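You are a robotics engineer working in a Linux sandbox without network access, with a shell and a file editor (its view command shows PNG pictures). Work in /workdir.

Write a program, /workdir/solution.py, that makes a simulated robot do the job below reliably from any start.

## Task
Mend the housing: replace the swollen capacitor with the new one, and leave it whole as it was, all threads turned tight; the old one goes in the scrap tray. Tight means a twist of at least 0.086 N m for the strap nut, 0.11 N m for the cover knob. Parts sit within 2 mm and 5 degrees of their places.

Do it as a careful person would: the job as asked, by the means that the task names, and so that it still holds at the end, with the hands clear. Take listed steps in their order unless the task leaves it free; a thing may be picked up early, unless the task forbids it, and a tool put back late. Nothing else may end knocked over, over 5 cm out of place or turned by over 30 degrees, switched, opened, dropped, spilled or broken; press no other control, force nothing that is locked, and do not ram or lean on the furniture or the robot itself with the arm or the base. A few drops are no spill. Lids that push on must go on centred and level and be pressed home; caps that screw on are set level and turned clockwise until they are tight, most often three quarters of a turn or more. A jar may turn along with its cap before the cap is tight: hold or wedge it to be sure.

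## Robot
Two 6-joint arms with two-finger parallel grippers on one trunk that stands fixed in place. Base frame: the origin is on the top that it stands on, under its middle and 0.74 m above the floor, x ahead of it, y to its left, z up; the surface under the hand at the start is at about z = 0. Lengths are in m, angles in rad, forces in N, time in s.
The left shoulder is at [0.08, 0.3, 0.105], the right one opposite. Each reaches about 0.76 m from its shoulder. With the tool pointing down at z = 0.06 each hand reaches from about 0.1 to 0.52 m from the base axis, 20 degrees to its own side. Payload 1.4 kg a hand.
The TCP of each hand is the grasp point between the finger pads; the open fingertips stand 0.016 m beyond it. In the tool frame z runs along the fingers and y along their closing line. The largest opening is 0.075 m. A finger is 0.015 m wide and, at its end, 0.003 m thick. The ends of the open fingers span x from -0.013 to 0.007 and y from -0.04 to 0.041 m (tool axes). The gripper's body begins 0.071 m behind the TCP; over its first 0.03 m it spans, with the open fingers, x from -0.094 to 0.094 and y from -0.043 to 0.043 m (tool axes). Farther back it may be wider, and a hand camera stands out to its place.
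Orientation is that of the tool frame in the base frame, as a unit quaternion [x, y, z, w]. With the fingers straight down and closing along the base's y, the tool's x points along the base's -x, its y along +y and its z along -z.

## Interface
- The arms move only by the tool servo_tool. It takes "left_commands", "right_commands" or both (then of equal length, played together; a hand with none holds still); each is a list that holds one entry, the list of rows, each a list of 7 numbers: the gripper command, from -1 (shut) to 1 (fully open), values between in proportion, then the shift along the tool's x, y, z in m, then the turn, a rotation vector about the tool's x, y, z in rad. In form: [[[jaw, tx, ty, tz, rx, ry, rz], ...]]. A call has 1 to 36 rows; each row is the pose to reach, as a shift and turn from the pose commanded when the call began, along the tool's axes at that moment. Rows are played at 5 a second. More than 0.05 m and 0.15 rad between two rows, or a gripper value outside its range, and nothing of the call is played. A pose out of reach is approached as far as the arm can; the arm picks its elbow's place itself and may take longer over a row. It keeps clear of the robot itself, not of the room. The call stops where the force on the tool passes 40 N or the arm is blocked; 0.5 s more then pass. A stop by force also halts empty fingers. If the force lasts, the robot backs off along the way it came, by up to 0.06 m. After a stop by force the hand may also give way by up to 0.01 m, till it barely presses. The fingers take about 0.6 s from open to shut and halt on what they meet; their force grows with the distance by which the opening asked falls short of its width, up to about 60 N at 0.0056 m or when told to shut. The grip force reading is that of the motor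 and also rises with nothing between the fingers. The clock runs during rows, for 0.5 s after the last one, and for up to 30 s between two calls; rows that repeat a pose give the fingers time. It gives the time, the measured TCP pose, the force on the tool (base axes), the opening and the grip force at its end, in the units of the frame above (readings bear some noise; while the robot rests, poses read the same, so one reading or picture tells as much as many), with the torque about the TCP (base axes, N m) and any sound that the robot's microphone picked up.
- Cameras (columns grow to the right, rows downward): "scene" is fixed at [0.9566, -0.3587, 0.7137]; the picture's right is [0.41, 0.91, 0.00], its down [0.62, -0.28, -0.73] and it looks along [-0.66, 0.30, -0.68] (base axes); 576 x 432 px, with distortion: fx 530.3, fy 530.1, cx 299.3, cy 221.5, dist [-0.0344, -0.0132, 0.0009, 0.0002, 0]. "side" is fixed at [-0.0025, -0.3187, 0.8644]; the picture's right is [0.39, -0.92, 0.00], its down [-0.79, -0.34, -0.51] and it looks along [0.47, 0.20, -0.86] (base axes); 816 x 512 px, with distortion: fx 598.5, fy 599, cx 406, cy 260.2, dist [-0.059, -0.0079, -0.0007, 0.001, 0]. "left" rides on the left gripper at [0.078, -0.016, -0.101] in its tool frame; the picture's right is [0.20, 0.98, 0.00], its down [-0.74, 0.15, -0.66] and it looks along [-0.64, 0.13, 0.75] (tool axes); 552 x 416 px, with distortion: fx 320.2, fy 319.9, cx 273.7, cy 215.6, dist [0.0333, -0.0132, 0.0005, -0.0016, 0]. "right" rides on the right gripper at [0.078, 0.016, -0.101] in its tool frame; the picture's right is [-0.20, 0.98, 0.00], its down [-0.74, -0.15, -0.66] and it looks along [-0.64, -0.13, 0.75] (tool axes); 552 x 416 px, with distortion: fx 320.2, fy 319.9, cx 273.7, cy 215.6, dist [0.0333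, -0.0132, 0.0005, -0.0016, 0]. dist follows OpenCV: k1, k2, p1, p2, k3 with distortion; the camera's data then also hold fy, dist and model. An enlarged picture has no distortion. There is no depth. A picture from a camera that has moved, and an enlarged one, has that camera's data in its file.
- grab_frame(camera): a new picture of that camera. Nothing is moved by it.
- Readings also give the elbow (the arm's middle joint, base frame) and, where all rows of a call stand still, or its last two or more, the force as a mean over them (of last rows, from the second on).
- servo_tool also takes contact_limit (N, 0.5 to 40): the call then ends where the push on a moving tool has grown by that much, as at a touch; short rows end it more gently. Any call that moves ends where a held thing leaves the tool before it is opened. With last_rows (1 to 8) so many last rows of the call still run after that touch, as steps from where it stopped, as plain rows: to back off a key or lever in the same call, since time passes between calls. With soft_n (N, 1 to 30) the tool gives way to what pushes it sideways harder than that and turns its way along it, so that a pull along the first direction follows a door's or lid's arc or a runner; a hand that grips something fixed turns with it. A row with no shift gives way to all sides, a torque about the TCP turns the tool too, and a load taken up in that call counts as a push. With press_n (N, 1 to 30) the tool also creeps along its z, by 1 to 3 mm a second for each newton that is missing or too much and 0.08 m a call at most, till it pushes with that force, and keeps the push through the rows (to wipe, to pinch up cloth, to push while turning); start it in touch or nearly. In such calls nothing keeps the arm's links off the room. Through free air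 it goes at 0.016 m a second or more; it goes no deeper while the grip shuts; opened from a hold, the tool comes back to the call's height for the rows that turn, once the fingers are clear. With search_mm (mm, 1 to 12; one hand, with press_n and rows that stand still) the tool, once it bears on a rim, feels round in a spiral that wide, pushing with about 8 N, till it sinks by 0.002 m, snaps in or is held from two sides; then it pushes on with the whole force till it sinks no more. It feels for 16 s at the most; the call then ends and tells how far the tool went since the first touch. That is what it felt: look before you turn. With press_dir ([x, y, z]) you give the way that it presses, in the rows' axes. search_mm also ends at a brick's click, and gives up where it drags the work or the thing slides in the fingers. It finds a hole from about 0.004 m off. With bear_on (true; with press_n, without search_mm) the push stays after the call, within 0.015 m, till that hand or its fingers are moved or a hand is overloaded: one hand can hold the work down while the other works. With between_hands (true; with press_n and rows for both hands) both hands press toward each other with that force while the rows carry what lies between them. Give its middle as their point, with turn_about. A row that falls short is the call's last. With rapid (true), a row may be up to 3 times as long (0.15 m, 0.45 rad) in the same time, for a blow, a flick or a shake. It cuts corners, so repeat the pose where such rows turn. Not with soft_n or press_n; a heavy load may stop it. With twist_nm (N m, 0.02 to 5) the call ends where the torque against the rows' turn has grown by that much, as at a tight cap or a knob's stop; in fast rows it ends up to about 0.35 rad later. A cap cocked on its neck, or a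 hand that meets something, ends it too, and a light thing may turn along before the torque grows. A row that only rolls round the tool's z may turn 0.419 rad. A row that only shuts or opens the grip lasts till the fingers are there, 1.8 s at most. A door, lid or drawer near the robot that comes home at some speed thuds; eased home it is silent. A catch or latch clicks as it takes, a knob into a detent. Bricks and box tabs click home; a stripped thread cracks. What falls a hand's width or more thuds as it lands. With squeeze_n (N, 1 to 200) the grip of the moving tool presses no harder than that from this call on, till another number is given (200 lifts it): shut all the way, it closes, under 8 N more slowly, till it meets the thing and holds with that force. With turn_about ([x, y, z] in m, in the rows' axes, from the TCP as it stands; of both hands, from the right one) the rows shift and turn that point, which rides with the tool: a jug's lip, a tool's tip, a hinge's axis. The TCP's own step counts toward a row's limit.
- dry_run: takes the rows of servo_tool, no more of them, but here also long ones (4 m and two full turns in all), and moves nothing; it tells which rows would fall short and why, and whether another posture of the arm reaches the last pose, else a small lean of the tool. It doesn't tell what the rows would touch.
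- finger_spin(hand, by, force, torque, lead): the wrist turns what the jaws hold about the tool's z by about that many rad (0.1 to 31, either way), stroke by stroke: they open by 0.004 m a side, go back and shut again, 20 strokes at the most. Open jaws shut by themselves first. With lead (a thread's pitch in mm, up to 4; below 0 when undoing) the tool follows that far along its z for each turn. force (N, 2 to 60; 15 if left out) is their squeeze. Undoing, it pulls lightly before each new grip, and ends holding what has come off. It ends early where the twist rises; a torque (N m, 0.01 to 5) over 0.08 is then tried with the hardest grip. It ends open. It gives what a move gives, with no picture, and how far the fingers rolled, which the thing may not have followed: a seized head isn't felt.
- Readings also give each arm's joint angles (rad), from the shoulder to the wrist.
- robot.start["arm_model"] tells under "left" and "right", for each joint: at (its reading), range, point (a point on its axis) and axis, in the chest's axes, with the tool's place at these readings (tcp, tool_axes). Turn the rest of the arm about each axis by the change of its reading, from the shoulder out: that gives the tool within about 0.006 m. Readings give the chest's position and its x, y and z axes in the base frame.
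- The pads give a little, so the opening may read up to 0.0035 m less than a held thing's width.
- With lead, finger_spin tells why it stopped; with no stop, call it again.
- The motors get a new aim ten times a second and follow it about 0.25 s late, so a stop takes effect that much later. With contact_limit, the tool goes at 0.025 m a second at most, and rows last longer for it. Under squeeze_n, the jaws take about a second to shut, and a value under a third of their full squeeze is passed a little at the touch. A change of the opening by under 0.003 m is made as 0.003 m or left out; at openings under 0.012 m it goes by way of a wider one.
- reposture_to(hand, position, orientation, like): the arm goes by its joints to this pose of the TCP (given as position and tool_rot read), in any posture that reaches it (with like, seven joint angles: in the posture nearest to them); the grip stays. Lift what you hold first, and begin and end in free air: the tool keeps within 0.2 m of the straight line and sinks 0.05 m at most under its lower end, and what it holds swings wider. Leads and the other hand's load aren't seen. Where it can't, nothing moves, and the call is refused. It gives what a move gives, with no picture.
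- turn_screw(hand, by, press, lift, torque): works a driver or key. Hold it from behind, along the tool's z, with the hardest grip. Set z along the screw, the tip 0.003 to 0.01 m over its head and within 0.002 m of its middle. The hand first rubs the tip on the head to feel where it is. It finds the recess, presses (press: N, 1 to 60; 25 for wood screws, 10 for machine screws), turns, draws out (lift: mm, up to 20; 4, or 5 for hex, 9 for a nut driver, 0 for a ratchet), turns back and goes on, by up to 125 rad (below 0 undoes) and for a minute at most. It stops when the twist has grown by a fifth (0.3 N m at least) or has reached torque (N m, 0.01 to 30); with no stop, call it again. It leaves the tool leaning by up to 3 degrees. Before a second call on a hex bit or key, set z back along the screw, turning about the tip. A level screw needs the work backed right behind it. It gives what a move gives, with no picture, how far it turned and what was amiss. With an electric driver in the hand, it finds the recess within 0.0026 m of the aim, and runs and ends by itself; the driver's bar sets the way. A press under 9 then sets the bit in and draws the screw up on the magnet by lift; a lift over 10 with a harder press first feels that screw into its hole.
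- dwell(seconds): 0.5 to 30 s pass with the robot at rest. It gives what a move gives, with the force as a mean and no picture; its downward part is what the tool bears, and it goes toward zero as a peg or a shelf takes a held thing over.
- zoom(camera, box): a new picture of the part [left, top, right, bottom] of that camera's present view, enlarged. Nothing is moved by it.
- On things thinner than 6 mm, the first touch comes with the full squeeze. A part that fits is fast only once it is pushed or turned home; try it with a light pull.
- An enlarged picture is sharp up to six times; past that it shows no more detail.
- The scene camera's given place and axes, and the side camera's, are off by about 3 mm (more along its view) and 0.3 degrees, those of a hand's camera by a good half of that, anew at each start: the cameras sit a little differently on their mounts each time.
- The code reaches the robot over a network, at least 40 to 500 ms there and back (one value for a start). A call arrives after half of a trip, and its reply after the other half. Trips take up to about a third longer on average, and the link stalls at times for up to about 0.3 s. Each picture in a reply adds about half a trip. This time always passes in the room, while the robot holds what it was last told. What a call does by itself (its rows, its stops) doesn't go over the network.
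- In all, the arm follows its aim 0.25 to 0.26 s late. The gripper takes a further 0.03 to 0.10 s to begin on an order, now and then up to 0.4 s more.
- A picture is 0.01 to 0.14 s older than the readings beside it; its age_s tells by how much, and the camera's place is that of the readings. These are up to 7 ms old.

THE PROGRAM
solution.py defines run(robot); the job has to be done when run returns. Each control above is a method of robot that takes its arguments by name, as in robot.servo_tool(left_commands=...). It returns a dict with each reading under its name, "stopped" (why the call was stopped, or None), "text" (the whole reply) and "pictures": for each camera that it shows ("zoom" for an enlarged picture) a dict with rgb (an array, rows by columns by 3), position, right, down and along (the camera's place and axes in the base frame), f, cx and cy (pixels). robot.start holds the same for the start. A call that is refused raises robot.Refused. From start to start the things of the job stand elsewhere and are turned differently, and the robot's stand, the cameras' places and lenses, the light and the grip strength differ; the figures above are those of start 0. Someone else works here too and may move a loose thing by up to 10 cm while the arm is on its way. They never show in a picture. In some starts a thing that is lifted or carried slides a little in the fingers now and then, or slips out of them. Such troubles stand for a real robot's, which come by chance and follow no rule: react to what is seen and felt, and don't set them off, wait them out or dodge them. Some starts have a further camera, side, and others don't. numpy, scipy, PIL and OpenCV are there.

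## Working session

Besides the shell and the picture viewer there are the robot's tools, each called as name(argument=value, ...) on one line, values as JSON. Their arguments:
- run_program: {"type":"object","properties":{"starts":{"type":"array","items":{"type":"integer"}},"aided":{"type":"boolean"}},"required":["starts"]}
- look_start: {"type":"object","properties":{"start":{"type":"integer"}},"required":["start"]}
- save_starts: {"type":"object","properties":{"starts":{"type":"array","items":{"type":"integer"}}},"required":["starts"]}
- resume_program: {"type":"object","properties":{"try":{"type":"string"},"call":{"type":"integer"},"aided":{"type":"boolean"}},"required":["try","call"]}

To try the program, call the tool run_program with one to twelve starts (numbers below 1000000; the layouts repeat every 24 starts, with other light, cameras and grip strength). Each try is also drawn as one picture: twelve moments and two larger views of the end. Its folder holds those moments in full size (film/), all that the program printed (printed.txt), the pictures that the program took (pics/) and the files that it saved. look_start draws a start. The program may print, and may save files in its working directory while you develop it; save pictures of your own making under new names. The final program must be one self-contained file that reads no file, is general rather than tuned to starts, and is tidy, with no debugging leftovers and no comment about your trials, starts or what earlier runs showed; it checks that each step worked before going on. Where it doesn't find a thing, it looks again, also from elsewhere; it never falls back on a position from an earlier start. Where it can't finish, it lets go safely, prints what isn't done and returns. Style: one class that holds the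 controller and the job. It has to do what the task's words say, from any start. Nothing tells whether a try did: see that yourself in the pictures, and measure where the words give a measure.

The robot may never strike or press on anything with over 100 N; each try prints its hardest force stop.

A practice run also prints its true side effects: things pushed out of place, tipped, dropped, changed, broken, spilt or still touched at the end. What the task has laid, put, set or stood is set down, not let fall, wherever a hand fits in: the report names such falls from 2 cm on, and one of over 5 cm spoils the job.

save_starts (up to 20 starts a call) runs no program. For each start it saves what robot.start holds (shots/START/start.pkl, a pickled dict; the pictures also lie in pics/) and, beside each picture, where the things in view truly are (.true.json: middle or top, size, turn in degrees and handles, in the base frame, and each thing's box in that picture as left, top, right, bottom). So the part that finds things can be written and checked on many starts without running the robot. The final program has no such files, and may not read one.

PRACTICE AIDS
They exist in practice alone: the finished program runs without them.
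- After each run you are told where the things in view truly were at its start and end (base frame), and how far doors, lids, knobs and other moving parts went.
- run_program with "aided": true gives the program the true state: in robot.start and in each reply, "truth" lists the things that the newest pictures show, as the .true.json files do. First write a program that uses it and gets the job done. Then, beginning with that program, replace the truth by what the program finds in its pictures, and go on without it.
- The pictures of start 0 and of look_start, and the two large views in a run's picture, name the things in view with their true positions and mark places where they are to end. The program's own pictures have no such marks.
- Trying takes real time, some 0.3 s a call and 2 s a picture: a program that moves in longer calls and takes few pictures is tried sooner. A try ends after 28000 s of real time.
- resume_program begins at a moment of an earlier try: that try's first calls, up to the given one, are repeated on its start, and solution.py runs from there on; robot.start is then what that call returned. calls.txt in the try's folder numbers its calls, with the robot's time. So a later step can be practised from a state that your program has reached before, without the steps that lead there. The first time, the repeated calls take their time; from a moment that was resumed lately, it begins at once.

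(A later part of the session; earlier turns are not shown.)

```bash
cd /workdir && ls && wc src/* && cat src/h_skills.py
```

```text
__pycache__
dev
mk.sh
pics
runs
shots
solution.py
src
start0
tmp
   165    715   5345 src/a_geom.py
   321   2329  17692 src/b_vision.py
   111    736   5201 src/c_world.py
   239   2116  14245 src/d_parts.py
   284   1703  14730 src/e_control.py
   228   1800  13996 src/f_plan.py
   269   1936  16528 src/g_find.py
   518   2982  27415 src/h_skills.py
  2135  14317 115152 total

    # -------------------------------------------------------------- taking and leaving things

    def grasp(self, thing, width):
        """Shut the fingers on a thing and check that it is there; a thing that lies tumbled may be caught askew."""
        place, size = self.place(thing), thing.kind.size
        self.set_jaw(squeeze_n=thing.kind.squeeze)
        thing.square = abs(self.gap() - width) < 0.002 + 0.04 * width
        if not (thing.square or not self.standing(thing) and 0.8 * size.min() < self.gap() < np.linalg.norm(size)):
            self.missed(thing, width)
        local = inverse(self.tool()) @ place
        thing.width, thing.local = self.gap(), squared(thing.kind, local) if thing.square else local
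        thing.holder, self.held = "hand", thing

    def missed(self, thing, width):
        """Draw back from a thing that the fingers did not get hold of."""
        self.set_jaw(min(WIDE, max(self.gap(), width) + 0.007))
        if thing.holder == "housing":
            self.rise(HOVER)
            self.sight_seated(thing)
        else:
            thing.sure = False
            self.slide(shifted(self.tool(), self.backing(self.tool())))
        raise Mishap(f"the fingers missed the {thing.name}")

    def release(self, holder, place, opening):
        self.slide(self.tool())
        self.held.holder, self.held.local, self.held = holder, place, None
        self.set_jaw(opening)

    def lose(self, thing):
        """Note that a thing has fallen from where it was."""
        thing.local, thing.holder, thing.sure = flattened(self.place(thing)), "table", False
        self.held = None

    def pick(self, thing, goal, width, opening):
        """Pick a thing up from the table, following it with the camera on the way down."""
        self.set_jaw(opening)
        self.travel(shifted(goal, self.backing(goal)))
        for share, reach in ((0.45, 0.014), (0.0, 0.006)):
            before = self.place(thing)
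            if not self.sight(thing, reach):
                thing.sure = False
                raise Mishap(f"the {thing.name} is not where it was")
            middle, turn = carry(before, thing.kind.middle), difference(self.place(thing), before)[3:]
            if np.linalg.norm(turn * (1, 1, 0.6)) > 0.25:
                raise Mishap(f"the {thing.name} lies otherwise than it seemed")
            goal = shifted(about(middle, turn[2]) @ goal, self.middle(thing) - middle)
            aim = self.within_reach(goal)
            self.slide(shifted(aim, share * self.backing(aim)), 0.008)
        self.settle(aim, 0.7 * MM)
        self.grasp(thing, width)
        self.slide(self.within_reach(shifted(self.tool(), self.backing(aim))), 0.01)

    def set_down(self, plan, floor=0.0):
        """Lower the held thing until it bears on the floor, in the first pose that the plan gives for its grip, and let go."""
        thing = self.held
        opening = max(thing.width + 0.012, thing.kind.opening)
        goal = self.approach(plan(inverse(thing.local), opening), self.backing)
        if goal is None:
            raise Mishap(f"there is no place to leave the {thing.name}")
        before = thing.local
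        seen = self.sight_held()
        if np.linalg.norm(difference(thing.local, before)[3:]) > 2 * DEG and (goal @ before)[2, 2] > 0.99:
            goal = self.approach([*islice(plan(inverse(thing.local), opening), 1), goal], self.backing)
        goal = shifted(goal, (floor - carry(goal @ thing.local, thing.kind.skin)[:, 2].min()) * EZ)
        self.slide(shifted(goal, 0.012 * EZ), 0.015)
        heights = (self.press(goal, depth, 0.004) + depth for depth in (0.004, 0.009, 0.014))
        if not any(height > 0.0025 for height in heights) or self.tool()[2, 3] > goal[2, 3] + 0.01:
            self.bare &= np.linalg.norm((self.cells - goal[:3, 3])[:, :2], axis=1) > 0.05
            self.slide(shifted(goal, self.backing(goal)))
            raise Mishap(f"the {thing.name} did not come to rest on the table")
        place = self.place(thing)
        standing = seen and place[2, 2] > 0.99
        self.release("table", upright(place[:3, 3], heading(place[:3, 0])) if standing else place, opening)
        thing.sure = seen
        self.slide(shifted(self.tool(), self.backing(goal)), 0.012)

    def parking(self, thing, up, near):
        """A plan for leaving a thing on the table with its own direction up pointing up."""
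        spots = self.spots(thing, near)
        return lambda grip, opening: self.landings(thing, grip, up, spots, opening)

    def park(self):
        thing = self.held
        self.set_down(self.parking(thing, EZ, self.middle(thing)))

    def standing(self, thing):
        return thing.local[2, 2] > 0.9999

    def first_grip(self, thing):
        """The best way to pick up a thing as it lies."""
        solids, grips = self.obstacles(), self.rough_grips(thing)
        floor = min(0.0, carry(self.place(thing), thing.kind.skin)[:, 2].min()) + 2.5 * MM
        for margin, elbow in ((2 * MM, 0.4), (MM, 0.0)):
            for goal, width, opening in grips:
                if self.access(goal, self.backing(goal), opening, solids, margin, floor, elbow):
                    return goal, width, opening
        raise Unfinished(f"the {thing.name} lies where the hand cannot take it")

    def fitting_grip(self, thing):
        """A pose in which the hand can take a standing part so as to fit it, and the turn that it will have on its seat; or None."""
        place, kind, solids = self.place(thing), thing.kind, self.obstacles(thing)
        leans = self.turning_range(thing)[:1] if kind.pitch else None
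        goals = [goal for goal in self.holds(thing, place, leans)
                 if self.access(goal, self.backing(goal), kind.opening, solids, 2 * MM, place[2, 3] + 2 * MM, 0.4)]
        goals.sort(key=lambda goal: not self.in_view(thing, goal))
        return next(((goal, turn) for turn, goal in product((0, np.pi) if kind.period else ROLLS, goals) if kind.pitch
                     or self.fits_seat(thing, self.home(thing) @ upright(CENTRE, turn) @ inverse(place) @ goal)), None)

    def righting(self, thing):
        """A plan for leaving a thing upright where the hand can take it again, or else lying so that it can be stood up."""
        spots, solids, kind = self.spots(thing, self.housing()[:3, 3]), self.obstacles(thing), thing.kind
        up = self.place(thing)[2, :3]
        back = (up if abs(up[2]) < 0.7 else -thing.local[2, :3]) * (1, 1, 0)
        lying = max((EX, -EX, EY, -EY), key=lambda axis: axis @ back) if kind.period else unit(back)

        def plan(grip, opening):
            firm = thing.square and grip[2, 2] < -np.cos(50 * DEG)
            for goal in self.landings(thing, grip, EZ, spots, opening, 0.006) if firm else ():
                holds = self.holds(thing, goal @ inverse(grip), (0.2,))
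                if any(abs(wrap(facing(hold) - self.outward(hold[:3, 3]))) < 1.75
                       and self.access(hold, self.backing(hold), kind.opening, solids, 0.008) for hold in holds):
                    yield goal
            for room, tilt in product((0.02, 0.008, None), (0, 0.15, 0.3)):
                for goal in self.landings(thing, grip, unit(lying - tilt * grip[:3, 2]), spots, opening):
                    place = goal @ inverse(grip)
                    steep = tip_at(carry(place, kind.middle) + 0.008 * EZ, heading(-place[:3, 2]), 51 * DEG)
                    handy = abs(wrap(facing(steep) - self.outward(steep[:3, 3]))) < 1.1
                    if room is None or handy and self.access(steep, self.backing(steep), opening, solids, room):
                        yield goal
        return plan

    def stand_up(self, thing, handy):
        """See to it that a thing stands upright where handy finds a use for it, and give what that finds."""
        for _ in range(6):
            if not self.held:
                if not thing.sure:
                    self.locate(thing)
                if self.standing(thing) and (found := handy(thing)):
                    return found
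                self.pick(thing, *self.first_grip(thing))
                self.sight_held()
            self.set_down(self.righting(thing))
            thing.sure = thing.sure and self.sight(thing)
        raise Mishap(f"the {thing.name} does not stay upright")

    def fetch(self, thing):
        """Pick a part up from the table in a grip with which it can be fitted."""
        goal, thing.turn = self.stand_up(thing, self.fitting_grip)
        self.pick(thing, goal, thing.kind.width, thing.kind.opening + 0.004)

    # -------------------------------------------------------------- working in the housing

    def reach_into(self, thing, aim):
        """Bring the open fingers round a part of the housing, never pushing on where they land on something; aim gives their pose."""
        self.set_jaw(thing.kind.opening)
        self.travel(shifted(aim(), HOVER * EZ))
        for _ in range(4):
            self.check_housing()
            self.slide(shifted(aim(), 0.014 * EZ), 0.01)
            self.settle(shifted(aim(), 0.014 * EZ), 0.7 * MM, 2)
            if self.press(aim(), 0, 0.005) < 0.003:
                return self.settle(aim(), tries=2)
            self.rise(HOVER - 0.005)
        raise Mishap(f"the fingers do not get round the {thing.name}")

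    def draw_out(self, thing):
        """Lift the held part straight off its seat, pulling harder step by step if it sticks."""
        start = self.tool()
        clear = self.home(thing)[2, 3] + thing.kind.entry + 0.008 - self.place(thing)[2, 3]
        for pull, pace in ((0.012, 0.003), (0.017, 0.05), (0.022, 0.05), (0.027, 0.05)):
            self.slide(self.within_reach(shifted(start, pull * EZ)), pace, bound=True)
            if self.tool()[2, 3] > start[2, 3] + 0.007:
                return self.rise(max(start[2, 3] + clear - self.tool()[2, 3], 0.003))
        self.slide(start, bound=True)
        self.release("housing", thing.seat, thing.kind.opening)
        raise Mishap(f"the {thing.name} does not come off")

    def lift_off(self, thing):
        goal = next((goal for goal in self.holds(thing, self.home(thing)) if self.fits_seat(thing, goal)), None)
        if goal is None:
            raise Unfinished(f"the hand cannot get at the {thing.name}")
        grip = inverse(self.housing()) @ goal
        self.reach_into(thing, lambda: self.housing() @ grip)
        self.grasp(thing, thing.kind.width)
        self.draw_out(thing)

    def stroke(self, thing, grip, start, end, rise, pull=0.0, arch=0.0, step=0.27, **options):
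        """Turn the hand round a thread from one yaw to another, holding its part at grip and following its rise."""
        axis, q, path = self.place_on_thread(thing), self.joints(), []
        count = int(abs(end - start) / step) + 1
        steps = [(share, arch * min(1, 4 * share, 4 - 4 * share)) for share in np.linspace(0, 1, count + 1)[1:]]
        for share, extra in steps + ([(1, pull / 2), (1, pull)] if pull else []):
            q = self.joints_for(upright(axis + (share * rise + extra) * EZ, start + share * (end - start)) @ grip, q, 0.005)
            if q is None:
                raise Mishap("a stroke is out of the arm's reach")
            path.append(q)
        return self.play(path, **({"rapid": True} if step > 0.14 else {}), **options)

    def regrip(self, thing, grip, yaw, look):
        """Bring the open fingers round a nut or the knob at this yaw, for the next stroke."""
        def aim():
            return upright(self.place_on_thread(thing), yaw) @ grip

        if self.off(upright(self.place_on_thread(thing), self.hand_yaw()) @ grip) < 0.008:
            self.stroke(thing, grip, self.hand_yaw(), yaw, 0, arch=0.004, jaw=jaw_for(thing.kind.opening))
            if self.off(aim()) < 0.004:
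                if look:
                    self.check_housing()
                self.settle(aim(), MM, 1)
                if self.off(aim()) < 0.003:
                    return
            self.rise(HOVER)
        self.reach_into(thing, aim)

    def place_on_thread(self, thing):
        return self.home(thing)[:3, 3] + thing.raised * EZ

    def unscrew(self, thing):
        """Turn a nut or the knob until it comes off in the fingers."""
        kind = thing.kind
        lean, first, last = self.turning_range(thing)
        grip, rise = tip_at(kind.hold * EZ, 0, lean), kind.pitch * (last - first) / (2 * np.pi)
        for count in range(int(3 * kind.rest / rise)):
            self.regrip(thing, grip, first, count % 4 == 1)
            pull = 0.006 * (thing.raised + rise > 0.55 * kind.rest)
            self.stroke(thing, grip, first, last, rise, pull, jaw=-1.0, bound=True, squeeze_n=kind.squeeze)
            if self.gap() < 0.7 * kind.width:
                self.missed(thing, kind.width)
            thing.raised = min(thing.raised + rise, kind.rest)
            if pull and self.tool()[2, 3] > self.place_on_thread(thing)[2] + grip[2, 3] + 0.6 * pull:
                thing.holder, thing.local, thing.width, thing.square, self.held = "hand", inverse(grip), self.gap(), True, thing
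                return self.draw_out(thing)
        raise Unfinished(f"the {thing.name} does not come loose")

    def take_off(self, thing):
        if thing.holder == "housing":
            (self.unscrew if thing.kind.pitch else self.lift_off)(thing)
        if thing.holder == "hand":
            self.park()
        if not (self.closed() or self.yaw_known):
            self.study_housing()

    def scrap(self, thing):
        """Pull the old capacitor and set it down in the tray."""
        tray = self.things["tray"]
        if thing.holder == "housing":
            self.lift_off(thing)
        elif thing.holder == "table":
            self.locate(thing)
            if self.in_tray(thing):
                return
            self.pick(thing, *self.first_grip(thing))
        self.locate(tray)
        self.set_down(self.binning(thing), 0.004)
        self.reserved.pop(thing.name, None)

    def in_tray(self, thing):
        return (np.abs(carry(inverse(self.place(self.things["tray"])), self.middle(thing))[:2]) < (0.06, 0.05)).all()

    def binning(self, thing):
        """A plan for leaving a capacitor in the tray, as upright and as near its middle as the arm can."""
        tray = self.things["tray"]
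        offsets = sorted(([x, y, 0.004] for x in np.linspace(-0.032, 0.032, 5) for y in np.linspace(-0.022, 0.022, 3)), key=np.linalg.norm)
        walls = self.solids(tray)[1:]

        def plan(grip, opening):
            for tilt in np.arange(0, 1.3, 0.15):
                up = np.cos(tilt) * EZ + np.sin(tilt) * unit(-grip[:3, 0] * (1, 1, 0))
                for goal in self.landings(thing, grip, up, carry(self.place(tray), offsets), opening, 0.006):
                    if clearance(carry(goal @ inverse(grip), thing.kind.skin), walls) > 0.008:
                        yield goal
        return plan

    def seat(self, thing, aim, rests):
        """Lower the held part onto its seat, feeling round for it; aim gives the part's place, rests whether it has got there."""
        kind = thing.kind
        over = (kind.entry + 0.006) * EZ
        self.travel(shifted(aim() @ inverse(thing.local), over + 0.002 * EZ))
        for count, offset in enumerate(PROBES):
            if count % 3 == 0:
                view = self.look(self.place(thing)[:3, 3] * (1, 1, 0) + 0.05 * EZ, 0.075) if kind is not COVER else None
                if not self.sight_held():
                    raise Mishap(f"the {thing.name} lies askew in the fingers")
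                if view and not self.sight_housing(view=view):
                    self.check_housing()
            goal = shifted(aim() @ inverse(thing.local), offset * (1.7 if kind is not CAPACITOR else 1))
            self.slide(shifted(goal, over - 0.003 * EZ), 0.005)
            self.settle(shifted(goal, over - 0.003 * EZ), 0.35 * MM)
            if rests(goal):
                return
            self.slide(shifted(self.tool(), (goal[2, 3] - self.tool()[2, 3]) * EZ + over), 0.008, bound=True)
        raise Mishap(f"the {thing.name} does not go onto its seat")

    def press(self, goal, depth, pace=0.003):
        """Push down to this depth under goal, and give the height over goal at which the hand comes to rest."""
        self.slide(shifted(goal, -depth * EZ), pace, bound=True)
        return self.tool()[2, 3] - goal[2, 3]

    def fit(self, thing):
        """Put the held capacitor, strap or cover in its place."""
        kind = thing.kind

        def rests(goal):
            if kind is CAPACITOR:
                return self.press(goal, 0.007) < kind.entry - MM and self.press(goal, 0.022) < 1.2 * MM
            if kind is COVER and self.press(shifted(goal, 0.03 * EZ), 0, 0.01) > 0.004:
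                return False
            return self.press(goal, 0.003) < 1.8 * MM

        self.seat(thing, lambda: self.home(thing) @ upright(CENTRE, thing.turn), rests)
        self.release("housing", thing.seat, kind.opening)

    def start_thread(self, thing):
        """Set the held nut or knob on its thread and turn it until the thread holds it."""
        kind = thing.kind
        _, first, last = self.turning_range(thing)

        def aim():
            return upright(self.home(thing)[:3, 3], last - facing(inverse(thing.local)))

        def rests(goal):
            height = self.press(shifted(goal, kind.rest * EZ), 0.003)
            if height > 0.003:
                return False
            thing.raised = kind.rest + height
            start = self.hand_yaw()
            grip = inverse(upright(self.place_on_thread(thing), start)) @ self.tool()
            thing.holder, thing.local, held, self.held = "housing", thing.seat, thing.local, None
            self.stroke(thing, shifted(grip, -0.002 * EZ), start, first, 0, 0.009, bound=True)
            thing.holder, thing.local, self.held = "hand", held, thing
            if self.tool()[2, 3] < (self.place_on_thread(thing) + grip[:3, 3])[2] + 0.0035:
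                return True
            self.slide(shifted(self.tool(), 0.005 * EZ))
            self.stroke(thing, shifted(grip, 0.012 * EZ), first, last, 0)
            return False

        self.seat(thing, aim, rests)
        thing.raised = kind.rest - kind.pitch * (last - first) / (2 * np.pi)
        self.release("housing", thing.seat, kind.opening)

    def tighten(self, thing):
        """Turn a nut or the knob down until its twist stops the hand twice running."""
        kind = thing.kind
        lean, first, last = self.turning_range(thing)
        grip, stops = tip_at(kind.hold * EZ, 0, lean), 0
        for count in range(int(3 * kind.rest / kind.pitch * 2 * np.pi / (last - first))):
            self.regrip(thing, grip, last, count % 4 == 1)
            drop = min(thing.raised, kind.pitch * (last - first) / (2 * np.pi))
            if thing.raised - drop > 0.8 * kind.pitch:
                options = dict(squeeze_n=kind.squeeze)
            else:
                options = dict(squeeze_n=40, step=0.07 if stops else 0.135, twist_nm=kind.twist)
            stopped = self.stroke(thing, grip, last, first, -drop, jaw=-1.0, bound=True, **options)
            if self.gap() < 0.7 * kind.width:
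                self.missed(thing, kind.width)
            turned = last - self.hand_yaw()
            thing.raised = max(0.0, thing.raised - kind.pitch * turned / (2 * np.pi))
            stops = stops + 1 if stopped and (turned < 0.6 or not stops) else int(bool(stopped))
            if stops == 2:
                return self.set_jaw(kind.opening)
        raise Unfinished(f"the {thing.name} does not get tight")

    def put_on(self, thing):
        """Fit a part, and take it off again for another try if it is seen not to sit right."""
        if thing.holder != "housing":
            self.fetch(thing)
            (self.start_thread if thing.kind.pitch else self.fit)(thing)
        if thing.kind.pitch:
            self.tighten(thing)
        self.rise(HOVER)
        height, tilt = self.sight_seated(thing)
        if height > 2.5 * MM or tilt > 5 * DEG:
            thing.raised = min(max(height, 0.0), thing.kind.rest)
            self.take_off(thing)
            raise Mishap(f"the {thing.name} did not sit right")
        self.reserved.pop(thing.name, None)

    # -------------------------------------------------------------- the whole job

    def lookouts(self):
        """High poses of the hand from which its camera overlooks the table."""
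        base = self.arm.points[0] * (1, 1, 0)
        inward = -np.sign(base[1])
        goals = (self.steepest(base + 0.28 * level(inward * turn) + 0.4 * EZ, roll) for turn in (0.0, 0.9, -0.9, 1.7) for roll in (1.8, -1.8))
        return (goal for goal in goals if goal is not None)

    def take_stock(self):
        """Find the things, moving the arms out of the way and looking from the hands where some are hidden."""
        views = self.room_views()
        missing = self.survey(views)
        near = self.middle(self.things["housing"]) if "housing" in self.things else CENTRE
        for self.arm in sorted(self.arms.values(), key=lambda arm: self.reach(near, arm)):
            for goal in self.lookouts() if missing else ():
                self.travel(goal)
                missing = self.survey(self.room_views()) and self.survey([self.look()])
                if not missing:
                    break
        if set(missing) - {"leaflet"}:
            raise Unfinished(f"not found: {', '.join(missing)}")
        self.map_table(views)

    def choose_arm(self):
        """Take the arm that reaches everything best, and put the other out of its way."""
        points = np.array([self.middle(self.things[name]) for name in ("housing", "tray", "new capacitor")])
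        arm, idle = sorted(self.arms.values(), key=lambda arm: (self.reach(points, arm) * (1.55, 1.03, 1)).max())
        hand = self.read_pose(idle)[:3, 3]
        if np.linalg.norm((points - hand)[:, :2], axis=1).min() < 0.27 and self.reach(points, idle).min() < 0.33:
            self.arm = idle
            turn = max(np.linspace(-1.6, 1.6, 9), key=lambda turn: np.linalg.norm(points - idle.points[0] - 0.25 * level(turn), axis=1).min())
            self.travel(self.steepest(idle.points[0] * (1, 1, 0) + 0.25 * level(turn) + 0.32 * EZ))
        self.arm = arm
        housing = self.things["housing"]
        arm.guess[SITE] = arm.fix[SITE] = (*housing.local[:2, 3], 0)
        housing.holder, housing.local = "housing", np.eye(4)
        for name, (kind, seat) in PARTS.items():
            thing = self.things.setdefault(name, SimpleNamespace(name=name, kind=kind, holder="housing", local=pose(seat), sure=True))
            thing.seat, thing.raised, thing.turn = pose(seat), 0.0, 0.0

    def study_housing(self):
        """Look at the housing from several sides, which shows how the arm's readings err."""
        found, camera_known = 0, self.arm.lens_shift.any()
        self.set_jaw(WIDE)
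        for rolls in ((0, 0.4, -0.4), (1.2, 0.8, 0.4), (-1.2, -0.8, -0.4), (0, 0.4, -0.4)):
            point = self.housing()[:3, 3] + (0.06 if found < 3 else 0.045) * EZ
            goal = next((goal for roll in rolls for goal in self.vantages(point, 0.1, [roll])), None)
            if goal is not None:
                self.travel(goal)
                camera_known = camera_known or self.find_camera()
                found += self.sight_housing(0.03 if found < 2 else 0.01)
        if found < 2:
            self.things["housing"].sure = False
            raise Mishap("the housing is not where it was")

    def find_housing(self):
        """Find the housing again after it has been moved."""
        self.withdraw()
        self.scan_housing(self.room_views())
        if self.held:
            self.park()
        self.set_jaw(WIDE)
        self.approach(self.vantages(self.housing()[:3, 3] + 0.06 * EZ, 0.15))
        self.scan_housing([self.look()])
        self.things["housing"].sure = True
        self.study_housing()

    def recoil(self):
        """Let go of what is fixed, and lift the hand clear of where it was at work."""
        if not self.held and self.arm.jaw < 0 and self.gap() > (self.arm.jaw + 1) * WIDE / 2 + 0.003:
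            self.set_jaw(self.gap() + 0.007)
        if self.tool()[2, 3] < 0.125:
            self.rise(HOVER)

    def attempt(self, step, *arguments):
        """Do a step, and do it again after a mishap."""
        for count in range(8):
            try:
                if count:
                    self.recoil()
                if "housing" in self.things and not self.things["housing"].sure:
                    self.find_housing()
                return step(*arguments)
            except Mishap as mishap:
                print(f"Trying again: {mishap}.")
                reason = mishap
        raise Unfinished(reason)

    def reserve(self):
        """Keep room for the hand at the tray and for the cover on the table."""
        old, cover = self.things["old capacitor"], self.things["cover"]
        goal = next(self.binning(old)(tip_at(CAPACITOR.hold * EZ, np.pi / 2, 0.1), 0.05), None)
        if goal is not None:
            self.reserved[old.name] = carry(goal, self.hand_points(0.05)), []
        for spot in self.spots(cover, self.housing()[:3, 3])[:1]:
            self.reserved[cover.name] = np.zeros((0, 3)), self.solids(cover, pose(spot))

    def withdraw(self):
        """Take the hand up and away from everything."""
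        base = self.arm.points[0] * (1, 1, 0)
        self.travel(self.steepest(base + 0.25 * level(self.outward(self.tool()[:3, 3])) + 0.22 * EZ))

    def prepare(self):
        """Share out the room on the table, and stand the new capacitor ready."""
        new = self.things["new capacitor"]
        self.map_table(self.room_views())
        self.reserve()
        self.stand_up(new, lambda thing: self.reach(self.middle(thing)) < 0.45)
        holds = self.holds(new, self.place(new), (0.1,))
        self.reserved[new.name] = np.vstack([carry(hold, self.hand_points(0.05)) for hold in holds]), []

    def steps(self):
        names = list(PARTS)[:5]
        return ([("find the things", self.take_stock), ("choose an arm", self.choose_arm), ("measure the housing", self.study_housing),
                 ("stand the new capacitor ready", self.prepare)] + [(f"take the {name} off", self.take_off, name) for name in names]
                + [("put the old capacitor in the tray", self.scrap, "old capacitor")]
                + [(f"fit the {name}", self.put_on, name) for name in ["new capacitor"] + names[::-1]] + [("clear the hands", self.withdraw)])

    def give_up(self):
        """Leave what is held, and take the hand away."""
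        for step in [self.recoil] + ([self.park] if self.held else []) + [self.withdraw]:
            with suppress(Unfinished, Mishap, self.robot.Refused):
                step()

    def mend(self):
        steps = self.steps()
        for index, (_, step, *names) in enumerate(steps):
            try:
                self.attempt(step, *(self.things[name] for name in names))
            except (Unfinished, self.robot.Refused) as reason:
                self.give_up()
                print(f"Stopped: {reason}. Not done: {'; '.join(words for words, *_ in steps[index:])}.")
                return
        print("The capacitor is replaced and the housing is closed and tight.")


def run(robot):
    Job(robot).mend()
```

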